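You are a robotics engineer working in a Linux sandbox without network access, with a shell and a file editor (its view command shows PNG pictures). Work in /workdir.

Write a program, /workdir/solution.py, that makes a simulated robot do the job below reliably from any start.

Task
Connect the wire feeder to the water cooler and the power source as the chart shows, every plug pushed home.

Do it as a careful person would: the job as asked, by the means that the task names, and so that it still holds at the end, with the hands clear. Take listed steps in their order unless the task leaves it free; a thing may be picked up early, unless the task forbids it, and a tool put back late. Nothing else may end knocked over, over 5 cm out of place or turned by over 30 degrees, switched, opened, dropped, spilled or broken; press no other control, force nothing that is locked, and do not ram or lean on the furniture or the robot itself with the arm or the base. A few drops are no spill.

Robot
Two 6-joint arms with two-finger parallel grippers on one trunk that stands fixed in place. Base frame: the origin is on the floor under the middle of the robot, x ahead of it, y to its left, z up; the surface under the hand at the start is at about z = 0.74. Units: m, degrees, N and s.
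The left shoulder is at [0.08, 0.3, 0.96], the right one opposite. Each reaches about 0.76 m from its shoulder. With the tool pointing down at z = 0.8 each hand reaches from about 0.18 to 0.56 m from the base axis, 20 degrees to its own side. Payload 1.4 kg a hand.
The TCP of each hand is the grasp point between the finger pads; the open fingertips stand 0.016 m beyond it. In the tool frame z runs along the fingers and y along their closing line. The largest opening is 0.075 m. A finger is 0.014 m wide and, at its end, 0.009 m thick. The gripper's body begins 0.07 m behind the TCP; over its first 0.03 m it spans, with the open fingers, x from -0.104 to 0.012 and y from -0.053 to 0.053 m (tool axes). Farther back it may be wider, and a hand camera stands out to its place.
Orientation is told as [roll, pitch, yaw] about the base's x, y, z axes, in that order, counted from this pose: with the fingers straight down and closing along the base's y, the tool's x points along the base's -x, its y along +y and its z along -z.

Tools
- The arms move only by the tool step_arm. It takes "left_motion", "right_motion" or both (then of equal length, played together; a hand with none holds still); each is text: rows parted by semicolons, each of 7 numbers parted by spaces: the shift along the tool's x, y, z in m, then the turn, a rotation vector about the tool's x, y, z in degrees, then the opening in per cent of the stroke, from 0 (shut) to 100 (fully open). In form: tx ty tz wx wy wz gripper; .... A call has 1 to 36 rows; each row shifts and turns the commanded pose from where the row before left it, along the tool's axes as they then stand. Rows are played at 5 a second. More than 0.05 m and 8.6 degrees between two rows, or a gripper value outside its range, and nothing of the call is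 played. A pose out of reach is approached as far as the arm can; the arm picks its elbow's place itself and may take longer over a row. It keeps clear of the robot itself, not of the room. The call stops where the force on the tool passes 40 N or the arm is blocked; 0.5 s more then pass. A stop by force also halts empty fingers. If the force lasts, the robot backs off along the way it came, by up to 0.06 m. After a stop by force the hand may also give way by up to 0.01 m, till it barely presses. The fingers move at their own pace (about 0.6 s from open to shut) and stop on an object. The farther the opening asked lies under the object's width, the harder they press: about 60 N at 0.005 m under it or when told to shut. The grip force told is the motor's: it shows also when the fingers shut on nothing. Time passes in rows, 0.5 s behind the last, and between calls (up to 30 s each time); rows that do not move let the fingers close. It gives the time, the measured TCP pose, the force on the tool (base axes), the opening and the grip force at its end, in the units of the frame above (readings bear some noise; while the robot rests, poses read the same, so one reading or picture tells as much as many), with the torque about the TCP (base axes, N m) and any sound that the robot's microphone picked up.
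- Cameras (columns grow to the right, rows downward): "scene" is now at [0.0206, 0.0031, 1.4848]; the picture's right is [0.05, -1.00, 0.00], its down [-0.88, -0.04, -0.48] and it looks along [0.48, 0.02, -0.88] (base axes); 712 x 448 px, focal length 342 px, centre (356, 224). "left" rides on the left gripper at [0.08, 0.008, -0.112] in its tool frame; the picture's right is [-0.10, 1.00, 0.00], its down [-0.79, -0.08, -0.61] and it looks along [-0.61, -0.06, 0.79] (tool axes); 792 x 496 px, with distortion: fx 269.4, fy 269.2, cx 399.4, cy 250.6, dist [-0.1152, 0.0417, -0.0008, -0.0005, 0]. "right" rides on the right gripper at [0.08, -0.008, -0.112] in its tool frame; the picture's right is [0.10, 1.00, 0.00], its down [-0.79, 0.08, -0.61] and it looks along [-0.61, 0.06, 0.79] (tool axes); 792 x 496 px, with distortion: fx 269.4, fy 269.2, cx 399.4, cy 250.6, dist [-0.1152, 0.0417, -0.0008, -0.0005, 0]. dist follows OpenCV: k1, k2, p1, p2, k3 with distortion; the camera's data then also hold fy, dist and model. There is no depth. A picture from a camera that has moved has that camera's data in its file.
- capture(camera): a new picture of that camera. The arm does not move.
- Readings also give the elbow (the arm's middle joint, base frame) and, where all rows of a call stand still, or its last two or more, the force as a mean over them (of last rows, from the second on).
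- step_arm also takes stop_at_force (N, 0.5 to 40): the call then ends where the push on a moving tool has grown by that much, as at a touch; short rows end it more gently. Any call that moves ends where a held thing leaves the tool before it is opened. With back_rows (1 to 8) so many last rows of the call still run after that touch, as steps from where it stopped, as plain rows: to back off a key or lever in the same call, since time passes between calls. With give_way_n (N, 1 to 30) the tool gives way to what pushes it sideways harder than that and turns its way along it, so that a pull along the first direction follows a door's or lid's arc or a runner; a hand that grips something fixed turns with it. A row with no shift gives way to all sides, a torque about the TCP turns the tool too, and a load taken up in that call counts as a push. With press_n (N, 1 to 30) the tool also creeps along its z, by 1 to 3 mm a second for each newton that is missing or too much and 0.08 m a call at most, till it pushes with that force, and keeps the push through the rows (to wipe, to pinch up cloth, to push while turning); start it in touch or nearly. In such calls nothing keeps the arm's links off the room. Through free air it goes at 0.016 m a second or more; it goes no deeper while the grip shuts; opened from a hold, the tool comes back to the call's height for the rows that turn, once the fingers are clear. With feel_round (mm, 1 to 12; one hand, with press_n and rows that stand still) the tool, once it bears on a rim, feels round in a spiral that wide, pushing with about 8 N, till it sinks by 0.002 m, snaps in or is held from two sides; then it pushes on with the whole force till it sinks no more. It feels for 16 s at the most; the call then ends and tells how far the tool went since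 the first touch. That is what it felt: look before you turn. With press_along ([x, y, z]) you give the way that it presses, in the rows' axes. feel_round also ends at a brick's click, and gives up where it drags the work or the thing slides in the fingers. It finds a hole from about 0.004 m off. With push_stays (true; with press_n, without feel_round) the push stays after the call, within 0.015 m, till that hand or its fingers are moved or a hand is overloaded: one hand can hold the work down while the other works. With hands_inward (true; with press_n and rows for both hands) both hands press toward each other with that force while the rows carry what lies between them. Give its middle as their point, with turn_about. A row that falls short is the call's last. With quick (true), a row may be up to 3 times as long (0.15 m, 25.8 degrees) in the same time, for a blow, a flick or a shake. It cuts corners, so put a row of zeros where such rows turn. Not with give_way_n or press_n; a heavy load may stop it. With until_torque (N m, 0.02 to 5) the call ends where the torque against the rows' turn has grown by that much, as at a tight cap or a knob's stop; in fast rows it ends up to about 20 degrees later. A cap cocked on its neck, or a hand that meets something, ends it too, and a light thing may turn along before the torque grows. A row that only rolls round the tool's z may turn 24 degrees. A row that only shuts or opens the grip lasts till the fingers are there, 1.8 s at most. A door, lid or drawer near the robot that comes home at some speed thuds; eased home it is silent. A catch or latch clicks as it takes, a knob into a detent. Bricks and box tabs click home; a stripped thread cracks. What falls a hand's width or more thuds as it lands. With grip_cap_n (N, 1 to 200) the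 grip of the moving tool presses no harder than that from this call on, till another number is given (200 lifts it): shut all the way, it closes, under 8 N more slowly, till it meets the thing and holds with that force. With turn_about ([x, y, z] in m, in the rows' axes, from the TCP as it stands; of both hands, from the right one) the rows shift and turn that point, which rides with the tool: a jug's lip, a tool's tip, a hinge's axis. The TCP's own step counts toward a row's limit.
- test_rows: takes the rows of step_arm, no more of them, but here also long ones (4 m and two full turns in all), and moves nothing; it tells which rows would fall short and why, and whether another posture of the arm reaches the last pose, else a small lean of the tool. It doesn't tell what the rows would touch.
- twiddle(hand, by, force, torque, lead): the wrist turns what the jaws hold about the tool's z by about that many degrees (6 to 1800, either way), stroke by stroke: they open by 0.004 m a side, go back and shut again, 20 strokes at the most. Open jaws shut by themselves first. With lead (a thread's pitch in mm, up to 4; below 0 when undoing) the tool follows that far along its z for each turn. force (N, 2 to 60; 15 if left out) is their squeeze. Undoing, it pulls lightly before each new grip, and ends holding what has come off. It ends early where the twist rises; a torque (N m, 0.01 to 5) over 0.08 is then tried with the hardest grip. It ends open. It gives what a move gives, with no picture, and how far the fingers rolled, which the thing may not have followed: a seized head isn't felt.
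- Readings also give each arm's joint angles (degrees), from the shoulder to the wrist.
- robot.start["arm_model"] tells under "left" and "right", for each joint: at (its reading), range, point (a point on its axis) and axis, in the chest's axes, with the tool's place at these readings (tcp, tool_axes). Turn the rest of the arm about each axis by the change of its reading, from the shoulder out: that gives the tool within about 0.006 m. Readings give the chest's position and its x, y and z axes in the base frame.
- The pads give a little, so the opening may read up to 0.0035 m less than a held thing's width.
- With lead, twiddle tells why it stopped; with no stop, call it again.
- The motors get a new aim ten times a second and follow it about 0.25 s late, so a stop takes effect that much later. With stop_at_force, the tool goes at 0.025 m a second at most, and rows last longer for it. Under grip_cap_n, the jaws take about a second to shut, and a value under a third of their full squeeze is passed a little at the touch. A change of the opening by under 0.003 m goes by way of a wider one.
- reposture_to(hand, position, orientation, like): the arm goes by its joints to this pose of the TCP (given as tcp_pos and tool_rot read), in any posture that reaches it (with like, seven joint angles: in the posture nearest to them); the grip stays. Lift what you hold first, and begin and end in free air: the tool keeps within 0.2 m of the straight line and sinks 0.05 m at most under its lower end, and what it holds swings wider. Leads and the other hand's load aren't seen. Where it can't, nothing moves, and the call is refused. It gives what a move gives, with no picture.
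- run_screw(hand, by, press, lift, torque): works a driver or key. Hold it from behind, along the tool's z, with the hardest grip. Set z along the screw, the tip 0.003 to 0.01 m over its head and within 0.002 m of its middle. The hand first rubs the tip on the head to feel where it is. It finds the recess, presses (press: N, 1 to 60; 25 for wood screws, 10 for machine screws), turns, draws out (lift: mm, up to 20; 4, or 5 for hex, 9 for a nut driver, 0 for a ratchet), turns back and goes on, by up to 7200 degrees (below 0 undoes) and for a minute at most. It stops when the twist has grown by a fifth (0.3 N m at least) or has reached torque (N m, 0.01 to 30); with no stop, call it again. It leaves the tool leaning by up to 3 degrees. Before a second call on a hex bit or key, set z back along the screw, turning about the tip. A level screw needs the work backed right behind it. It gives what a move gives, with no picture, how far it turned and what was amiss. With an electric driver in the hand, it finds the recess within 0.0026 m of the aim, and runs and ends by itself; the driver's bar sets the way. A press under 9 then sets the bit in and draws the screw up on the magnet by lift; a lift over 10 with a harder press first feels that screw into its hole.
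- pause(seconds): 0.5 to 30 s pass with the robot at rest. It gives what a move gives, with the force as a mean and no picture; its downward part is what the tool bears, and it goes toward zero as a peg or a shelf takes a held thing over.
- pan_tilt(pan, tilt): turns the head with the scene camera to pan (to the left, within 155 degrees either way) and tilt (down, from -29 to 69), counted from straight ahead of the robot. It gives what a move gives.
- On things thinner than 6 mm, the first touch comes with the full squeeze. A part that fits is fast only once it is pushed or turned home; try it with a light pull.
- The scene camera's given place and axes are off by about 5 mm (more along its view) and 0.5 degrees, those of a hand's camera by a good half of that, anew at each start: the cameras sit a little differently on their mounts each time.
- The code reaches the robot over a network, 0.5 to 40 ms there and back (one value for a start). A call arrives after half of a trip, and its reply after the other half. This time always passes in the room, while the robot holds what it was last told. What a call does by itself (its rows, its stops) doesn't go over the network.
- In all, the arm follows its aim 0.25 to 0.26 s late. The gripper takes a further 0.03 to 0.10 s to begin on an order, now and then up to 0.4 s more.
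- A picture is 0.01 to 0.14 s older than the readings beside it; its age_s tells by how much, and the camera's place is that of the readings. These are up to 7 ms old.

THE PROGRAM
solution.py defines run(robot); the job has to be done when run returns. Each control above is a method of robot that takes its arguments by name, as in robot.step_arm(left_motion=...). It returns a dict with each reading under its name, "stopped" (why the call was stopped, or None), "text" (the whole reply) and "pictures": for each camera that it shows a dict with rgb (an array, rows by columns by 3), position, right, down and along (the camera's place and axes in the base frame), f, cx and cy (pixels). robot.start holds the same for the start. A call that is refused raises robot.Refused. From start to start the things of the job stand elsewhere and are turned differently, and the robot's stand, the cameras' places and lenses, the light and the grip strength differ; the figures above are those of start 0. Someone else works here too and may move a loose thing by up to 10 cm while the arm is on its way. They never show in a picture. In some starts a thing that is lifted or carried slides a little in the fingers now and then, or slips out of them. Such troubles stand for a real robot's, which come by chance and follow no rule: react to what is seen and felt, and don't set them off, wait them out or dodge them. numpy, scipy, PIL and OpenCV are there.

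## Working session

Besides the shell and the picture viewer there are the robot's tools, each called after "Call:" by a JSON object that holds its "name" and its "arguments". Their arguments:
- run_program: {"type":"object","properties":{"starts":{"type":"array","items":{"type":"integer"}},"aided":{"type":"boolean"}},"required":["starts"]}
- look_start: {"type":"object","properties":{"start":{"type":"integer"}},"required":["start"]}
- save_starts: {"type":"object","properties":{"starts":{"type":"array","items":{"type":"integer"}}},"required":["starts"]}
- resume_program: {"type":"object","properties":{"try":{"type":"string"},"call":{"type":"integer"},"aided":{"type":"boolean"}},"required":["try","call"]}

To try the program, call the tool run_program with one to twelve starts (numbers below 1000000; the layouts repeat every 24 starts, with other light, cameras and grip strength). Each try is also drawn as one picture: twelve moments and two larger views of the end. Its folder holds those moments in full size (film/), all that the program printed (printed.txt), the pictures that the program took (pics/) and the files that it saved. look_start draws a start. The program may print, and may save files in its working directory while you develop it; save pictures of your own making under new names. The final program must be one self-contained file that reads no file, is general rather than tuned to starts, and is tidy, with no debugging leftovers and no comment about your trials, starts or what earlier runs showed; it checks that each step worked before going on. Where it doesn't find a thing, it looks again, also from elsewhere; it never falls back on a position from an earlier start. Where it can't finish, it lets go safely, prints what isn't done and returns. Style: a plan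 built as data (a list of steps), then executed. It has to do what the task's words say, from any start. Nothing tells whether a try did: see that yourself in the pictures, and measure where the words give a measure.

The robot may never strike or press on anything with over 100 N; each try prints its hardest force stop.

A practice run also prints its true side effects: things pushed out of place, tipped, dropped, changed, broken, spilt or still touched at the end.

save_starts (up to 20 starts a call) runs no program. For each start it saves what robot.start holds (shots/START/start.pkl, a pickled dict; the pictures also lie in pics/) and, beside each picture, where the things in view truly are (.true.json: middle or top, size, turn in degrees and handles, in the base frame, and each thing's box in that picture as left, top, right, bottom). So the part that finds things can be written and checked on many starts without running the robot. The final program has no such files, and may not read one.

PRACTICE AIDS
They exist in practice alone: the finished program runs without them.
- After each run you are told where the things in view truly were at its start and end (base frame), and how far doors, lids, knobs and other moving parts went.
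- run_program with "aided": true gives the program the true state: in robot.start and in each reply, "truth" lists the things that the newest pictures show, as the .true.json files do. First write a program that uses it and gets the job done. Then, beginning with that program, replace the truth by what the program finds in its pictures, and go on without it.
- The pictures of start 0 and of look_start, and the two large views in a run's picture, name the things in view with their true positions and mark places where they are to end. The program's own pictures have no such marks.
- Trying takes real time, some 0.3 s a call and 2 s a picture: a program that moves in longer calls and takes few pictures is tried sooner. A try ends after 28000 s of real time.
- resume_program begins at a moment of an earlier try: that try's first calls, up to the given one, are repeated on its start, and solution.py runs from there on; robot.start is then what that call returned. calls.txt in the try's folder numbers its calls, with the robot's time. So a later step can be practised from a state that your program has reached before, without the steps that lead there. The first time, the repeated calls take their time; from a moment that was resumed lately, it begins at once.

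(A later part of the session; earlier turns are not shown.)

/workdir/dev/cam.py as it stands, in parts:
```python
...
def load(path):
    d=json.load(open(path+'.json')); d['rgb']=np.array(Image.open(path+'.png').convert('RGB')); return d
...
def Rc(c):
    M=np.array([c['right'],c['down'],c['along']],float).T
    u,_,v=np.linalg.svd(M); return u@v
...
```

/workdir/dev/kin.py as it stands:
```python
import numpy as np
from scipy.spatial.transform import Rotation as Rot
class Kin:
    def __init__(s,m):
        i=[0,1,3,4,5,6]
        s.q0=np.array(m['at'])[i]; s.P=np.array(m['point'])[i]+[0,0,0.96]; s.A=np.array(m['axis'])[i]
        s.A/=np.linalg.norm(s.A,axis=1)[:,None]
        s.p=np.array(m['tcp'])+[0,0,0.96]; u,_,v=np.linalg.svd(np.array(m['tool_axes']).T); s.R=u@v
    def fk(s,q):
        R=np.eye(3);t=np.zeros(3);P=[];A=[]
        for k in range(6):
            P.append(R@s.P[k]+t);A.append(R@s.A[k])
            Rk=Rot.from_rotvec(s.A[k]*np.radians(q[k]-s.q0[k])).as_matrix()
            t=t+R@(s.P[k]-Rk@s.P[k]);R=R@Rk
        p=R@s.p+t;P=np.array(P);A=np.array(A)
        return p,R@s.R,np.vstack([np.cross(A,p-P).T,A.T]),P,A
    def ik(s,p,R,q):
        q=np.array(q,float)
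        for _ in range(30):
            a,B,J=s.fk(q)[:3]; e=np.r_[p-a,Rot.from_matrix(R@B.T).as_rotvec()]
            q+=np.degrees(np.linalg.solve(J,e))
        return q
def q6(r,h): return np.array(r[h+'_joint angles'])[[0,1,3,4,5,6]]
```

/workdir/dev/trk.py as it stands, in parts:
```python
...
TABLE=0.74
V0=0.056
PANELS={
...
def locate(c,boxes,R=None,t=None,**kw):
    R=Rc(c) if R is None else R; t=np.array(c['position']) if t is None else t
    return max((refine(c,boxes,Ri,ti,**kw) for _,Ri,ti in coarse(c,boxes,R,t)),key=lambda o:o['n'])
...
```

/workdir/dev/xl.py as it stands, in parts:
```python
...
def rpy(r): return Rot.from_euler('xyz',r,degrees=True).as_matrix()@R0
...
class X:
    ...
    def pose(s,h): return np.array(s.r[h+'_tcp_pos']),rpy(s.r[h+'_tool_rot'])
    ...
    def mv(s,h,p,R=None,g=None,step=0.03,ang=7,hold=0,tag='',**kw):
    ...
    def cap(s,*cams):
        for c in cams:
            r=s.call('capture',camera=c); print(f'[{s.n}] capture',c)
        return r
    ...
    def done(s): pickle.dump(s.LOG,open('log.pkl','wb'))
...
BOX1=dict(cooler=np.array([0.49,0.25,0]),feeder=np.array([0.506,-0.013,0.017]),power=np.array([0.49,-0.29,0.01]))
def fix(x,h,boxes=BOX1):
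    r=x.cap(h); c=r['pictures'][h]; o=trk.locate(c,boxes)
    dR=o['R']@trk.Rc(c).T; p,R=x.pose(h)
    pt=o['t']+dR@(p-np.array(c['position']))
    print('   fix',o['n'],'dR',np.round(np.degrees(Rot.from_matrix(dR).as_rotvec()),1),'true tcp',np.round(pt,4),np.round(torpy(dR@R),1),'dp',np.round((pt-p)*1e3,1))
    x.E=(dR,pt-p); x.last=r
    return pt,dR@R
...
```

```bash
cd /workdir/dev && sed -i 's/^V0=0.056/V0=0.055/' trk.py && cat > t3.py <<'EOF'
from trk import *
from kin import *
import glob,pickle,re
from xl import rpy,BOX1
out=[]
for run in ['005','006','008']:
    L=pickle.load(open(f'../runs/{run}_start1/log.pkl','rb'))
    fs=sorted(glob.glob(f'../runs/{run}_start1/pics/*.png'))[3:]
    last=None;k=0
    for n,name,kw,r in L:
        if name!='capture': last=r; continue
        f=fs[k];k+=1;h=kw['camera']; assert h in f
        if h=='scene': continue
        c=load(f[:-4]); o=locate(c,BOX1,spans=(14,10,8,6,4,3,2,2),bsig=(0.002,0.002,0.005))
        print(f[8:],o['n'],o['ok'].sum(),np.round(np.degrees(Rot.from_matrix(o['R']@Rc(c).T).as_rotvec()),1),np.round((o['t']-c['position'])*1e3,1),np.round(np.sqrt(np.diag(o['cov'])[:6])*np.r_[[57.3]*3,[1e3]*3],1),last[h+'_contact_force'])
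        out.append((f,h,q6(last,h),np.array(last[h+'_tcp_pos']),rpy(last[h+'_tool_rot']),Rc(c),np.array(c['position']),o['R'],o['t'],o['n'],o['cov'][:6,:6],last[h+'_contact_force']))
pickle.dump(out,open('fixes1.pkl','wb'))
EOF
python3 t3.py; cat > t4.py <<'EOF'
from kin import *
import pickle
from scipy.optimize import least_squares
st=pickle.load(open('../shots/1/start.pkl','rb')); D=pickle.load(open('fixes1.pkl','rb'))
for h in ('left','right'):
    K=Kin(st['arm_model'][h]); d=[e for e in D if e[1]==h and e[9]>140 and np.linalg.norm(e[11])<6]
    def res(x,raw=False):
        out=[]
        for f,_,q,p,R,Rr,tr,Rt,tt,n,cov,F in d:
            a,B=K.fk(q)[:2]; a2,B2=K.fk(q+x[:6])[:2]; dR=B2@B.T
            t=a2+dR@(tr-a)+x[6:9]+dR@R@x[9:12]; Rm=dR@Rr@Rot.from_rotvec(x[12:15]).as_matrix()
            out.append(np.r_[np.degrees(Rot.from_matrix(Rt@Rm.T).as_rotvec())/0.3,(tt-t)*1e3])
        if raw: return np.array(out)*[.3,.3,.3,1,1,1]
        return np.r_[np.ravel(out),x[:6]/3,x[6:9]/0.004,x[9:12]/0.003,x[12:15]/0.005]
    s=least_squares(res,np.zeros(15),loss='soft_l1',x_scale=np.r_[[1]*6,[1e-3]*9]); print(h,np.round(s.x[:6],2),np.round(s.x[6:12]*1e3,1),np.round(np.degrees(s.x[12:]),2))
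    for e,r in zip(d,res(s.x,True)): print('  ',e[0][8:],np.round(e[2]),np.round(r,1))
EOF
python3 t4.py
```

```text
005_start1/pics/002_left.png 313 490 [ 1.8 -3.  -0.2] [-7.4  0.5  3.6] [0.  0.2 0.2 1.6 1.7 0.6] [0.9, 0.4, 1.5]
005_start1/pics/004_left.png 251 439 [ 1.8 -3.  -0.3] [-7.6 -0.4  3.5] [0.  0.1 0.2 1.5 1.6 0.5] [-1.3, -0.5, 2.0]
005_start1/pics/006_left.png 385 605 [ 1.  -3.5 -0.6] [-9.8 -3.1  0.6] [0.  0.1 0.2 1.2 1.3 0.3] [-1.9, 1.8, -0.4]
005_start1/pics/009_left.png 299 495 [ 0.9 -3.2 -0.1] [-9.8 -4.7  0.7] [0.  0.1 0.2 1.2 1.3 0.5] [-2.3, 1.7, 0.8]
005_start1/pics/011_left.png 285 452 [ 0.8 -2.8  0.1] [-11.   -3.1   1.1] [0.  0.1 0.2 1.2 1.3 0.4] [0.0, -0.2, 0.5]
005_start1/pics/015_right.png 381 611 [ 1.8 -5.6  1.5] [-8.1  8.1  4.2] [0.  0.1 0.2 1.2 1.3 0.4] [-2.6, -1.6, 0.7]
005_start1/pics/017_right.png 251 405 [ 1.5 -5.4  0.9] [-8.   9.1  8.3] [0.  0.1 0.2 1.2 1.4 0.4] [2.5, 1.5, -1.2]
005_start1/pics/019_right.png 197 277 [-1.8 -6.5  0.3] [-5.2 -1.1 13. ] [0.  0.2 0.2 1.5 1.7 0.7] [1.8, -0.2, -0.3]
005_start1/pics/021_right.png 253 396 [-0.7 -6.8  1.2] [-3.5  0.4  7. ] [0.  0.1 0.2 1.5 1.6 0.5] [-0.4, -1.3, -1.0]
005_start1/pics/024_right.png 221 345 [-2.9 -6.9  0.9] [-3.5 -2.6  7.8] [0.  0.2 0.2 1.6 1.6 0.6] [-0.5, 0.7, 0.6]
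005_start1/pics/026_right.png 358 552 [-1.  -7.2  1.6] [-1.1 -1.5  0.8] [0.  0.2 0.2 1.5 1.6 0.8] [2.6, -0.8, -0.9]
005_start1/pics/030_left.png 110 142 [ 1.4 -2.5 -0.9] [-6.2 -6.4  2.4] [0.1 0.1 0.3 2.  2.1 0.3] [-4.7, 0.9, 2.8]
005_start1/pics/033_left.png 111 142 [ 1.4 -2.5 -1. ] [-6.5 -6.5  2.2] [0.1 0.1 0.3 2.  2.1 0.3] [-3.5, 0.7, 3.6]
005_start1/pics/037_left.png 101 142 [ 1.4 -2.5 -1.1] [-6.8 -6.9  1.6] [0.1 0.1 0.3 2.  2.1 0.4] [-2.7, 0.5, 2.4]
006_start1/pics/003_left.png 198 254 [ 0.6 -3.5 -1.8] [-6.6 -8.9 -0.4] [0.1 0.2 0.3 2.1 2.2 0.5] [-2.7, 1.6, 0.3]
006_start1/pics/006_left.png 179 221 [ 0.5 -3.3 -1.7] [ -5.3 -10.6  -0.7] [0.1 0.2 0.3 2.1 2.2 0.6] [-0.9, 0.0, 0.2]
006_start1/pics/008_left.png 161 198 [ 0.5 -3.5 -1.8] [-4.7 -9.7 -1.4] [0.1 0.2 0.3 2.1 2.2 0.6] [-1.1, 0.5, 1.3]
006_start1/pics/014_left.png 151 185 [ 0.5 -3.2 -1.6] [ -4.3 -10.8  -0.2] [0.1 0.2 0.3 2.1 2.2 0.5] [-0.9, -0.1, 3.7]
006_start1/pics/017_left.png 155 186 [ 0.5 -3.4 -1.6] [ -4.2 -10.5  -0.6] [0.1 0.2 0.3 2.1 2.2 0.5] [-0.3, -0.3, 3.4]
006_start1/pics/019_left.png 186 241 [ 0.5 -3.4 -1.9] [-6.5 -9.6 -1.5] [0.1 0.2 0.3 2.1 2.2 0.5] [0.9, -0.8, -1.5]
006_start1/pics/023_left.png 256 505 [ 1.5 -3.1 -0.7] [-7.5 -0.6  3.2] [0.  0.2 0.2 1.4 1.7 0.6] [0.7, -0.6, 1.3]
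006_start1/pics/026_left.png 243 479 [ 1.6 -3.1 -0.4] [-7.3 -1.3  2.9] [0.  0.1 0.2 1.5 1.6 0.5] [-1.1, -0.1, 0.6]
006_start1/pics/030_right.png 210 382 [ 3.1 -6.6  1.3] [-5.3 14.5 -0.3] [0.1 0.2 0.3 1.7 1.6 0.5] [-4.2, -4.0, 1.0]
008_start1/pics/003_left.png 203 275 [ 0.5 -3.5 -1.7] [-6.7 -9.7 -0.4] [0.1 0.2 0.3 2.1 2.2 0.6] [-2.6, 1.6, 0.4]
008_start1/pics/006_left.png 190 242 [ 0.2 -3.4 -1.6] [-4.4 -9.1 -1. ] [0.1 0.2 0.3 2.1 2.2 0.5] [-2.1, 1.8, 0.6]
008_start1/pics/009_left.png 185 226 [ 0.3 -3.4 -1.7] [ -4.  -10.9  -1. ] [0.1 0.1 0.3 2.2 2.2 0.5] [2.6, -2.0, 3.7]
008_start1/pics/014_left.png 292 521 [ 1.5 -3.1 -0.5] [-5.9 -0.9  3.2] [0.  0.1 0.2 1.4 1.7 0.5] [0.1, -1.1, 1.4]
008_start1/pics/017_left.png 252 490 [ 1.6 -3.  -0.4] [-6.8 -0.9  3.4] [0.  0.1 0.2 1.5 1.7 0.5] [-1.3, -0.5, 1.0]
008_start1/pics/023_left.png 184 485 [ 1.6 -3.3 -0.5] [-7.8 -1.2  2.2] [0.  0.2 0.2 1.5 1.6 0.7] [-0.4, -1.0, 0.2]
008_start1/pics/024_right.png 260 380 [ 3.  -6.8  1.1] [-4.1 12.9  3.7] [0.  0.2 0.3 1.7 1.5 0.4] [0.4, -0.8, 0.7]
008_start1/pics/045_left.png 177 458 [ 1.7 -3.2 -0.8] [-8.9 -2.   3.3] [0.  0.1 0.2 1.5 1.6 0.5] [-23.8, 0.9, 23.3]
008_start1/pics/046_right.png 119 380 [ 4.5 -7.8  3.3] [ 4.4 11.2 -4.2] [0.1 0.2 0.4 1.8 1.5 0.6] [-0.1, -0.9, 0.4]
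left [ 0.79  0.    0.6  -3.9   2.24 -1.12] [-8.1 -0.8  1.4  2.9  1.3 -6.7] [ 0.4  -0.03 -0.03]
   005_start1/pics/002_left.png [ 11.  -1. 145.  -8.  98.   8.] [ 0.2  0.1 -0.2 -0.7  0.1  1.4]
   005_start1/pics/004_left.png [ 10.  22. 141. -32.  98.   6.] [ 0.2  0.1 -0.6  0.2 -0.3  0.3]
   005_start1/pics/006_left.png [ 34.  18. 115.  16. 109.  28.] [ 0.6 -0.1 -0.1 -2.2  0.4  0.1]
   005_start1/pics/009_left.png [ 40.  31. 116.  -9. 119.  28.] [ 0.9 -0.1 -0.2 -0.1 -0.2 -1.2]
   005_start1/pics/011_left.png [ 49.  24. 112.  -4. 131.  30.] [ 1.4  0.  -0.2  0.2  2.5 -1. ]
   006_start1/pics/003_left.png [ 21.  26. 118.  49. 130. 110.] [-0.  -0.4  0.3 -1.7  0.8 -0.2]
   006_start1/pics/006_left.png [ 20.  34. 115.  49. 131. 112.] [-0.  -0.2  0.5 -0.4 -0.7 -0. ]
   006_start1/pics/008_left.png [ 20.  36. 116.  46. 131. 112.] [ 0.  -0.4  0.4  0.3  0.1 -0.9]
   006_start1/pics/014_left.png [ 21.  38. 116.  45. 131. 113.] [ 0.  -0.2  0.6  0.7 -0.9  0.3]
   006_start1/pics/017_left.png [ 21.  38. 116.  45. 131. 113.] [ 0.  -0.4  0.6  0.7 -0.6 -0.1]
   006_start1/pics/019_left.png [ 21.  30. 114.  56. 131. 113.] [ 0.1 -0.3  0.3 -1.8  0.3 -0.7]
   006_start1/pics/023_left.png [ 19.  14. 145. -19. 103.  15.] [ 0.3  0.2 -0.6 -0.1  0.1  1. ]
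   006_start1/pics/026_left.png [ 16.  22. 138. -20. 100.  14.] [ 0.2  0.2 -0.3  0.1 -0.5  0.7]
   008_start1/pics/003_left.png [ 22.  27. 117.  51. 130. 112.] [ 0.  -0.4  0.4 -1.6  0.3 -0.3]
   008_start1/pics/006_left.png [ 24.  38. 112.  53. 131. 118.] [-0.1 -0.4  0.8  0.8  1.4 -0.2]
   008_start1/pics/009_left.png [ 24.  41. 112.  50. 132. 118.] [ 0.  -0.4  0.6  1.2 -0.4 -0.2]
   008_start1/pics/014_left.png [ 20.  12. 149. -24. 104.  15.] [ 0.4  0.1 -0.5  1.6 -0.2  0.7]
   008_start1/pics/017_left.png [ 17.  19. 143. -24. 101.  14.] [ 0.3  0.2 -0.4  0.7 -0.2  0.9]
   008_start1/pics/023_left.png [ 16.  20. 140. -23. 101.  14.] [ 0.2 -0.  -0.5 -0.3 -0.4 -0.2]
right [ 0.93  0.08  1.87 -8.49  1.39 -1.97] [-16.8  -0.9   6.   -1.9   0.7  -1.3] [-0.07  0.05  0.  ]
   005_start1/pics/015_right.png [ 43.  24. 124.  -8. 121.  31.] [-0.4 -0.   0.3 -0.4 -0.4 -0.5]
   005_start1/pics/017_right.png [ 41.  13. 128. -13. 124.  23.] [-0.5  0.1  0.2 -0.2  0.8  0.9]
   005_start1/pics/019_right.png [  5.  -7. 157. -34.  94.   2.] [-0.   0.1 -0.1 -0.4 -0.3  2.1]
   005_start1/pics/021_right.png [ 13.  11. 149. -30. 100.   8.] [ 0.2 -0.2  0.1  0.7 -0.6  0.1]
   005_start1/pics/024_right.png [ -7.  10. 150. -30.  85.  -4.] [ 0.3 -0.4 -0.2 -0.3  0.7  0.3]
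   005_start1/pics/026_right.png [  6. -13. 158.  -4.  94.   4.] [ 0.6 -0.5  0.2  0.2  0.2 -1.2]
   006_start1/pics/030_right.png [ 44.  41.  83.  24.  76. -22.] [-0.2  0.  -0.5 -1.1 -0.2 -0.1]
   008_start1/pics/024_right.png [ 43.  41.  97.  -0.  72. -20.] [-0.3 -0.  -0.2  1.5 -0.1 -0.4]
```

```bash
cd /workdir && cat > solution.py <<'EOF'
import sys; sys.path.insert(0,'/workdir/dev')
from xl import *
def run(robot):
    x=X(robot); h='left'
    # plugs from above
    x.mv(h,[0.36,0.22,0.80],rpy([0,15,0])); x.cap(h)
    x.mv(h,[0.29,0.24,0.80],rpy([0,15,0])); x.cap(h)
    x.mv(h,[0.40,0.14,0.80],rpy([0,10,0])); x.cap(h)
    x.mv(h,[0.38,0.10,0.84],rpy([0,-30,0]),g=24)
    x.mv('right',[0.36,-0.28,0.86],rpy([0,-20,35]))
    x.mv('right',[0.36,-0.22,0.86],rpy([0,-40,75]))
    x.mv(h,[0.40,0.0,0.86],rpy([0,-42,0]),hold=1); x.cap('right'); fix(x,h); x.cap('scene')
    x.mv('right',[0.28,-0.22,0.88],rpy([0,-40,80])); x.cap('right')
    x.mv('right',[0.36,-0.28,0.86],rpy([0,-20,35]))
    for pitch,z in((-32,0.785),(-39,0.785),(-44,0.785),(-49,0.785),(-55,0.80),(-39,0.85),(-32,0.85)):
        x.mv(h,[0.42,0.02,z],rpy([0,pitch,0]),hold=1)
        x.mv(h,[0.50,0.02,z],step=0.003,stop_at_force=7)
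        fix(x,h); x.cmd[h]=x.pose(h)
        x.mv(h,x.cmd[h][0]-[0.025,0,0])
    x.done()
EOF
```

```text
(no output)
```

Call:
{"name": "run_program", "arguments": {"starts": [1]}}

```text
start 1: the program ran to its end; ended at 71 s after 44 calls; force stops 0; side effects: none; picture: runs/011_start1/film.png
truly, at the start (base frame, m): blue hose middle [0.431, 0.104, 0.746]; blue plug middle [0.42, 0.352, 0.749], turned -179.0 degrees; blue plug middle [0.441, -0.144, 0.749], turned 178.0 degrees; red hose middle [0.346, 0.027, 0.746]; red plug middle [0.358, 0.274, 0.749], turned 175.0 degrees; red plug middle [0.334, -0.221, 0.749], turned 176.0 degrees; green hose middle [0.359, -0.133, 0.746]; green plug middle [0.366, 0.115, 0.749], turned 8.0 degrees; green plug middle [0.351, -0.382, 0.749], turned 178.0 degrees; grey lead middle [0.301, -0.054, 0.746]; grey plug middle [0.305, 0.197, 0.752], turned 180.0 degrees; grey plug middle [0.301, -0.305, 0.752], turned 0.0 degrees; black lead middle [0.235, 0.0, 0.748]; black plug middle [0.241, 0.26, 0.753], turned -2.0 degrees; black plug middle [0.229, -0.261, 0.753], turned 179.0 degrees; water cooler middle [0.61, 0.25, 0.861], turned -90.0 degrees
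truly, at the end (base frame, m): blue hose middle [0.431, 0.104, 0.746]; blue plug middle [0.42, 0.352, 0.749], turned -179.0 degrees; blue plug middle [0.441, -0.144, 0.749], turned 178.0 degrees; red hose middle [0.346, 0.027, 0.746]; red plug middle [0.358, 0.274, 0.749], turned 175.0 degrees; red plug middle [0.334, -0.221, 0.749], turned 176.0 degrees; green hose middle [0.359, -0.133, 0.746]; green plug middle [0.366, 0.115, 0.749], turned 8.0 degrees; green plug middle [0.351, -0.382, 0.749], turned 178.0 degrees; grey lead middle [0.301, -0.054, 0.746]; grey plug middle [0.305, 0.197, 0.752], turned 180.0 degrees; grey plug middle [0.301, -0.305, 0.752], turned 0.0 degrees; black lead middle [0.235, 0.0, 0.748]; black plug middle [0.241, 0.26, 0.753], turned -2.0 degrees; black plug middle [0.229, -0.261, 0.753], turned 179.0 degrees; wire feeder middle [0.641, -0.011, 0.861], turned -89.0 degrees
 the tool got
     | stops so far: 2
     | stopped in row 26 (left hand): the force on the tool changed by as much as was asked; the commanded pose now lies on the row's line, as far along as the tool got
[35] capture left
   fix 115 dR [ 1.7 -3.5 -1.1] true tcp [0.4784 0.0163 0.8061] [  3.  -58.4  -3.7] dp [-12.9  -3.6   5.8]
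[36]  t=55.4 left p=[0.4661, 0.0199, 0.7987] rot=[-0.3, -55.0, 0.0] err=[-0.2  0.  -1.6] F=[2.5, -2.2, -1.1] T=[0.03, 0.06, -0.02] open=0.0179 gf=0.1 stop=None
     | stops so far: 2
[37]  t=56.7 left p=[0.4211, 0.0214, 0.8474] rot=[0.1, -39.5, -0.5] err=[ 1.1  1.4 -2.6] F=[2.8, -2.8, -1.0] T=[0.05, 0.0, 0.0] open=0.0179 gf=0.1 stop=None
     | stops so far: 2
[38]  t=61.3 left p=[0.4739, 0.0205, 0.8495] rot=[0.1, -39.3, -0.2] err=[-26.1   0.5  -0.5] F=[0.1, -1.3, 0.3] T=[0.02, 0.0, 0.0] open=0.0179 gf=0.0 stop=stopped in row 20 (left hand): the force on the tool changed by as much as was asked; the commanded pose now lies on the row's line, as far along as the tool got
     | stops so far: 2
     | stopped in row 20 (left hand): the force on the tool changed by as much as was asked; the commanded pose now lies on the row's line, as far along as the tool got
[39] capture left
   fix 172 dR [ 0.7 -3.4 -2.1] true tcp [0.4716 0.0154 0.8558] [  1.2 -42.7  -3. ] dp [-2.3 -5.1  6.3]
[40]  t=63.1 left p=[0.449, 0.0198, 0.849] rot=[-0.1, -39.3, -0.3] err=[ 0.1 -0.7 -0.5] F=[3.8, -3.0, -0.5] T=[-0.03, 0.04, 0.0] open=0.0179 gf=0.1 stop=None
     | stops so far: 2
[41]  t=64.2 left p=[0.4217, 0.0198, 0.8485] rot=[-0.6, -32.2, 0.1] err=[ 1.7 -0.2 -1.5] F=[0.8, -0.9, -0.8] T=[0.04, 0.0, -0.02] open=0.0179 gf=0.2 stop=None
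     | stops so far: 2
[42]  t=68.0 left p=[0.4629, 0.0197, 0.849] rot=[-0.4, -31.8, 0.2] err=[-37.1  -0.3  -1. ] F=[1.3, -1.1, 0.4] T=[0.02, 0.03, 0.04] open=0.0179 gf=0.0 stop=stopped in row 17 (left hand): the force on the tool changed by as much as was asked; the commanded pose now lies on the row's line, as far along as the tool got
     | stops so far: 2
     | stopped in row 17 (left hand): the force on the tool changed by as much as was asked; the commanded pose now lies on the row's line, as far along as the tool got
[43] capture left
   fix 173 dR [ 1.1 -3.3 -2.1] true tcp [0.4506 0.0137 0.8546] [  1.  -35.1  -2.7] dp [-12.3  -6.    5.6]
[44]  t=70.6 left p=[0.4388, 0.0198, 0.848] rot=[-0.6, -31.9, 0.1] err=[ 0.9  0.1 -1. ] F=[4.0, -3.2, -1.4] T=[0.02, 0.07, -0.02] open=0.0179 gf=0.0 stop=None
     | stops so far: 2
```

```bash
cd /workdir && d=$(ls -d runs/* | tail -1); grep -A3 "stop=stopped" $d/printed.txt | grep -v "|\|^--\|capt" | cut -c1-170;  grep "fix" $d/printed.txt; ls $d/pics | grep png | tr '\n' ' '
```

```text
[1]  t=1.6 left p=[0.3417, 0.2451, 0.8302] rot=[0.2, 11.2, 0.1] err=[-18.3  25.1  30.2] F=[2.3, 0.1, 1.1] T=[0.03, 0.05, 0.04] open=0.0751 gf=0.1 stop=stopped in row 5 (l
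[5]  t=3.8 left p=[0.3175, 0.2165, 0.7999] rot=[0.1, 14.0, -0.1] err=[-82.5  76.5  -0.1] F=[3.4, -1.2, -1.5] T=[0.02, 0.01, 0.03] open=0.0751 gf=0.0 stop=stopped in row 3
[18]  t=20.8 left p=[0.458, 0.0209, 0.7848] rot=[0.4, -32.0, -0.1] err=[-42.    0.9  -0.2] F=[0.7, -0.8, 0.0] T=[0.02, 0.04, 0.04] open=0.0179 gf=0.1 stop=stopped in row 
[22]  t=28.3 left p=[0.4712, 0.0191, 0.7856] rot=[0.1, -39.1, 0.3] err=[-28.8  -0.9   0.6] F=[-0.7, -1.5, 0.5] T=[0.06, 0.0, 0.03] open=0.0179 gf=0.1 stop=stopped in row 
[26]  t=36.4 left p=[0.4799, 0.0197, 0.7834] rot=[-0.4, -44.0, 0.0] err=[-20.1  -0.3  -1.6] F=[-0.1, -0.4, 0.7] T=[0.04, 0.0, 0.01] open=0.0179 gf=0.0 stop=stopped in row
[30]  t=44.9 left p=[0.4871, 0.0214, 0.7843] rot=[0.4, -48.7, -0.4] err=[-12.9   1.4  -0.7] F=[0.7, -1.3, -0.7] T=[0.03, 0.01, 0.03] open=0.0179 gf=0.1 stop=stopped in ro
[34]  t=53.5 left p=[0.4913, 0.0199, 0.8003] rot=[-0.2, -55.0, 0.2] err=[-8.7 -0.1  0.3] F=[-0.5, -0.4, -0.6] T=[0.04, 0.01, 0.0] open=0.0179 gf=0.0 stop=stopped in row 2
[38]  t=61.3 left p=[0.4739, 0.0205, 0.8495] rot=[0.1, -39.3, -0.2] err=[-26.1   0.5  -0.5] F=[0.1, -1.3, 0.3] T=[0.02, 0.0, 0.0] open=0.0179 gf=0.0 stop=stopped in row 2
[42]  t=68.0 left p=[0.4629, 0.0197, 0.849] rot=[-0.4, -31.8, 0.2] err=[-37.1  -0.3  -1. ] F=[1.3, -1.1, 0.4] T=[0.02, 0.03, 0.04] open=0.0179 gf=0.0 stop=stopped in row 
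   fix 346 dR [ 0.5 -3.3 -0.7] true tcp [ 0.3899 -0.0058  0.8673] [  0.3 -45.2  -1.3] dp [-9.1 -4.7  6.8]
   fix 134 dR [ 1.1 -3.3 -1.9] true tcp [0.4478 0.0169 0.7898] [  1.8 -35.2  -2.8] dp [-10.2  -4.    5. ]
   fix 127 dR [ 1.3 -3.5 -1.6] true tcp [0.4603 0.0142 0.7912] [  1.9 -42.6  -2.4] dp [-10.9  -4.9   5.6]
   fix 109 dR [ 1.  -3.  -1.9] true tcp [0.4762 0.0143 0.7915] [  1.2 -47.   -3. ] dp [-3.7 -5.4  8.1]
   fix 105 dR [ 1.7 -3.5 -1.2] true tcp [0.4744 0.0168 0.7892] [  3.3 -52.1  -3.8] dp [-12.7  -4.6   4.9]
   fix 115 dR [ 1.7 -3.5 -1.1] true tcp [0.4784 0.0163 0.8061] [  3.  -58.4  -3.7] dp [-12.9  -3.6   5.8]
   fix 172 dR [ 0.7 -3.4 -2.1] true tcp [0.4716 0.0154 0.8558] [  1.2 -42.7  -3. ] dp [-2.3 -5.1  6.3]
   fix 173 dR [ 1.1 -3.3 -2.1] true tcp [0.4506 0.0137 0.8546] [  1.  -35.1  -2.7] dp [-12.3  -6.    5.6]
000_left.png 000_right.png 000_scene.png 002_left.png 004_left.png 006_left.png 013_right.png 014_left.png 015_scene.png 017_right.png 022_left.png 027_left.png 032_left.png 037_left.png 042_left.png 047_left.png 052_left.png 
```

```bash
cd /workdir; ls; ls dev runs; cat dev/cam.py dev/kin.py dev/trk.py
```

```text
dev
pics
runs
shots
solution.py
start0
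dev:
__pycache__
ba0.pkl
ba0.py
cam.py
chart.png
fixes1.pkl
g.png
grid.py
grid0.png
grid1.png
grid2.png
grid3.png
kin.py
t1.py
t2.py
t3.py
t4.py
trk.py
xl.py

runs:
002_start1
004_start1
005_start1
006_start1
007_start1
008_start1
009_start1
010_start1
011_start1
import numpy as np, cv2, json
from PIL import Image
def load(path):
    d=json.load(open(path+'.json')); d['rgb']=np.array(Image.open(path+'.png').convert('RGB')); return d
def KD(c):
    return np.array([[c['f'],0,c['cx']],[0,c.get('fy',c['f']),c['cy']],[0,0,1.]]), np.array(c.get('dist',[0,0,0,0,0]),float)
def Rc(c):
    M=np.array([c['right'],c['down'],c['along']],float).T
    u,_,v=np.linalg.svd(M); return u@v
def proj(c,P,R=None,t=None):
    R=Rc(c) if R is None else R; t=np.array(c['position']) if t is None else t
    Q=(np.asarray(P,float)-t)@R
    x=Q[...,0]/Q[...,2]; y=Q[...,1]/Q[...,2]
    K,D=KD(c); r2=x*x+y*y; k=1+D[0]*r2+D[1]*r2*r2
    xd=x*k+2*D[2]*x*y+D[3]*(r2+2*x*x); yd=y*k+D[2]*(r2+2*y*y)+2*D[3]*x*y
    return np.stack([K[0,0]*xd+K[0,2],K[1,1]*yd+K[1,2]],-1)
def ray(c,uv,R=None):
    K,D=KD(c); uv=np.asarray(uv,float).reshape(-1,1,2)
    n=cv2.undistortPointsIter(uv,K,D,None,None,(3,50,1e-8)).reshape(-1,2)
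    return np.c_[n,np.ones(len(n))]@(Rc(c) if R is None else R).T
def plane(c,o,u,v,w,h,res,R=None,t=None):
    a,b=np.meshgrid(np.arange(0,w,res),np.arange(0,h,res))
    P=np.array(o)+a[...,None]*np.array(u)+b[...,None]*np.array(v)
    m=proj(c,P,R,t).astype(np.float32)
    return cv2.remap(c['rgb'],m[...,0],m[...,1],cv2.INTER_CUBIC)
import numpy as np
from scipy.spatial.transform import Rotation as Rot
class Kin:
    def __init__(s,m):
        i=[0,1,3,4,5,6]
        s.q0=np.array(m['at'])[i]; s.P=np.array(m['point'])[i]+[0,0,0.96]; s.A=np.array(m['axis'])[i]
        s.A/=np.linalg.norm(s.A,axis=1)[:,None]
        s.p=np.array(m['tcp'])+[0,0,0.96]; u,_,v=np.linalg.svd(np.array(m['tool_axes']).T); s.R=u@v
    def fk(s,q):
        R=np.eye(3);t=np.zeros(3);P=[];A=[]
        for k in range(6):
            P.append(R@s.P[k]+t);A.append(R@s.A[k])
            Rk=Rot.from_rotvec(s.A[k]*np.radians(q[k]-s.q0[k])).as_matrix()
            t=t+R@(s.P[k]-Rk@s.P[k]);R=R@Rk
        p=R@s.p+t;P=np.array(P);A=np.array(A)
        return p,R@s.R,np.vstack([np.cross(A,p-P).T,A.T]),P,A
    def ik(s,p,R,q):
        q=np.array(q,float)
        for _ in range(30):
            a,B,J=s.fk(q)[:3]; e=np.r_[p-a,Rot.from_matrix(R@B.T).as_rotvec()]
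            q+=np.degrees(np.linalg.solve(J,e))
        return q
def q6(r,h): return np.array(r[h+'_joint angles'])[[0,1,3,4,5,6]]
import numpy as np, cv2
from scipy.spatial.transform import Rotation as Rot
from cam import *
TABLE=0.74
V0=0.055
PANELS={
 'cooler':dict(sockets={'blue':(-40,0),'red':(40,0)},screws=[(-72,-33),(72,-33),(-72,99.5),(72,99.5)],
    dark=[(-78,78,111,137)]+[(-56,56,v-2.3,v+2.3) for v in (92.3,83.3,74.2,65,56)],face=(-78,78,-39,111)),
 'feeder':dict(sockets={'blue':(-110,0),'red':(-55,60),'green':(0,0),'grey':(55,60),'black':(110,0)},screws=[(-131,-33),(131,-33),(-131,99),(131,99)],
    dark=[(-136.5,136.5,110,136.5)],face=None),
 'power':dict(sockets={'green':(-62,0),'grey':(0,60),'black':(62,0)},screws=[(-86,-33),(86,-33),(-86,118),(86,118)],
    dark=[(-92,92,127.7,155),(-75.6,-31.4,95.3,116.4)],face=(-92,92,-39,127.7)),
}
def edges(m):
    d=PANELS[m]; E=[]; tag=[]
    def circ(u,v,r,n,t):
        for a in np.arange(n)*2*np.pi/n: E.append((u+r*np.cos(a),v+r*np.sin(a),np.cos(a),np.sin(a))); tag.append(t)
    def line(p,q,nrm,t,step=8):
        L=np.hypot(q[0]-p[0],q[1]-p[1]); n=int(L/step)
        for s in (np.arange(n)+.5)/max(n,1): E.append((p[0]+s*(q[0]-p[0]),p[1]+s*(q[1]-p[1]),*nrm)); tag.append(t)
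    for c,(u,v) in d['sockets'].items(): circ(u,v,19.3,24,c)
    for i,(u,v) in enumerate(d['screws']): circ(u,v,3.3,8,f's{i}')
    for i,(a,b,c,e) in enumerate(d['dark']):
        line((a,c),(b,c),(0,-1),f'd{i}b')
        if i:
            line((a,e),(b,e),(0,1),f'd{i}t'); line((a,c),(a,e),(-1,0),f'd{i}l',4); line((b,c),(b,e),(1,0),f'd{i}r',4)
    if d['face']:
        a,b,c,e=d['face']; line((a,c),(b,c),(0,1),'fb'); line((a,c),(a,e),(1,0),'fl'); line((b,c),(b,e),(-1,0),'fr')
    E=np.array(E); E[:,:2]*=1e-3
    return E,np.array(tag)
EDG={m:edges(m) for m in PANELS}
def world(b,uv):
    uv=np.asarray(uv,float)
    return np.stack([b[0]+uv[...,0]*np.sin(b[2]),b[1]-uv[...,0]*np.cos(b[2]),TABLE+V0+uv[...,1]],-1)
def lum(c,s=0.7):
    return cv2.GaussianBlur(np.log(c['rgb'].min(2).astype(np.float32)+25),(0,0),s)
def samp(I,uv):
    return cv2.remap(I,uv[...,0].astype(np.float32),uv[...,1].astype(np.float32),cv2.INTER_LINEAR,borderMode=cv2.BORDER_REPLICATE)
def pts(c,boxes,R,t):
    P=[];Q=[];own=[]
    for i,(m,b) in enumerate(boxes.items()):
        E=EDG[m][0]; P.append(world(b,E[:,:2])); Q.append(world(b,E[:,:2]+1e-3*np.c_[-E[:,3],E[:,2]])); own+= [i]*len(E)
    P=np.vstack(P);Q=np.vstack(Q)
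    z=(P-t)@R; uv=proj(c,P,R,t); tg=proj(c,Q,R,t)-uv; tg/=np.linalg.norm(tg,axis=1)[:,None]
    n=np.c_[-tg[:,1],tg[:,0]]
    H,W=c['rgb'].shape[:2]
    ok=(z[:,2]>0.03)&(np.hypot(z[:,0],z[:,1])<2.0*z[:,2])&(uv[:,0]>4)&(uv[:,0]<W-5)&(uv[:,1]>4)&(uv[:,1]<H-5)
    return uv,n,ok,np.array(own)
def coarse(c,boxes,R,t,rng=8):
    I=lum(c,2.0); gx=cv2.Sobel(I,cv2.CV_32F,1,0)/8; gy=cv2.Sobel(I,cv2.CV_32F,0,1)/8
    mag=np.hypot(gx,gy)+0.02; gx/=mag; gy/=mag
    H,W=I.shape; best=(-1e9,)
    uv,n,ok,_=pts(c,boxes,R,t); P=np.vstack([world(b,EDG[m][0][:,:2]) for m,b in boxes.items()])[ok]; n=n[ok]
    g=np.arange(-rng,rng+.1,0.75)
    rv=np.radians(np.array([(a,b,r) for a in g for b in g for r in (-4,-2,0,2,4)]))
    Rs=R@Rot.from_rotvec(rv).as_matrix()
    out=[]
    for dz in (-0.015,0,0.015):
        tt=t+R[:,2]*dz
        q=np.rint(proj(c,P[None,::2],Rs,tt)).astype(int)
        ins=(q[...,0]>=0)&(q[...,0]<W)&(q[...,1]>=0)&(q[...,1]<H)
        u=np.clip(q[...,0],0,W-1);v=np.clip(q[...,1],0,H-1)
        d=(gx[v,u]*n[::2,0]+gy[v,u]*n[::2,1])*ins
        s=(np.maximum(d,0)**2).sum(1)
        for k in np.argsort(-s)[:2]: out.append((s[k],Rs[k],tt))
    out.sort(key=lambda o:-o[0])
    return out[:4]
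def refine(c,boxes,R,t,bsig=(0.004,0.004,0.02),csig=(0.1,0.03),spans=(8,6,4,3,2,2),dbg=False):
    I=lum(c); names=list(boxes); B0=np.array([boxes[m] for m in names],float)
    x=np.zeros(6+B0.size); sig=np.r_[[csig[0]]*3,[csig[1]]*3,np.tile(bsig,len(names))]
    def st(x): return dict(zip(names,B0+x[6:].reshape(-1,3))),Rot.from_rotvec(x[:3]).as_matrix()@R,t+x[3:6]
    for span in spans:
        uv,n,ok,own=pts(c,*st(x))
        s=np.arange(-span-1,span+1.01,0.5)
        pr=samp(I,uv[:,None]+n[:,None]*s[None,:,None]); g=(pr[:,2:]-pr[:,:-2]); s1=s[1:-1]
        k=np.argmax(g[:,1:-1]*np.exp(-0.5*(s1[1:-1]/span)**2),1)+1; ii=np.arange(len(k))
        a,b,cc=g[ii,k-1],g[ii,k],g[ii,k+1]
        good=ok&(b>0.04)&(b>=a)&(b>=cc)
        off=s1[k]+0.25*(a-cc)/np.minimum(a-2*b+cc,-1e-6)
        tgt=uv+n*off[:,None]
        for it in range(3):
            f=lambda x:((pts(c,*st(x))[0]-tgt)*n).sum(1)[good]
            r=f(x); J=np.stack([(f(x+1e-5*e)-r)/1e-5 for e in np.eye(len(x))],1)
            w=1/(1+(r/(0.25*span))**2)**2/0.7**2
            x=x-np.linalg.solve(J.T@(J*w[:,None])+np.diag(sig**-2.),J.T@(w*r)+x/sig**2)
    r=np.full(len(uv),np.nan); r[good]=f(x)
    inl=np.abs(r)<0.8
    cov=np.linalg.inv(J.T@(J*w[:,None])+np.diag(sig**-2.))
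    return dict(boxes=st(x)[0],R=st(x)[1],t=st(x)[2],n=inl.sum(),r=r,uv=uv,ok=ok,own=own,nrm=n,cov=cov)
def locate(c,boxes,R=None,t=None,**kw):
    R=Rc(c) if R is None else R; t=np.array(c['position']) if t is None else t
    return max((refine(c,boxes,Ri,ti,**kw) for _,Ri,ti in coarse(c,boxes,R,t)),key=lambda o:o['n'])
def draw(c,o,sc=1):
    im=cv2.resize(c['rgb'],None,fx=sc,fy=sc,interpolation=cv2.INTER_CUBIC)
    for uv,r,ok in zip(o['uv'],o['r'],o['ok']):
        if ok: cv2.circle(im,tuple(np.rint((uv+.5)*sc-.5).astype(int)),1,(0,255,0) if abs(r)<0.8 else (255,0,255),-1)
    return im
```

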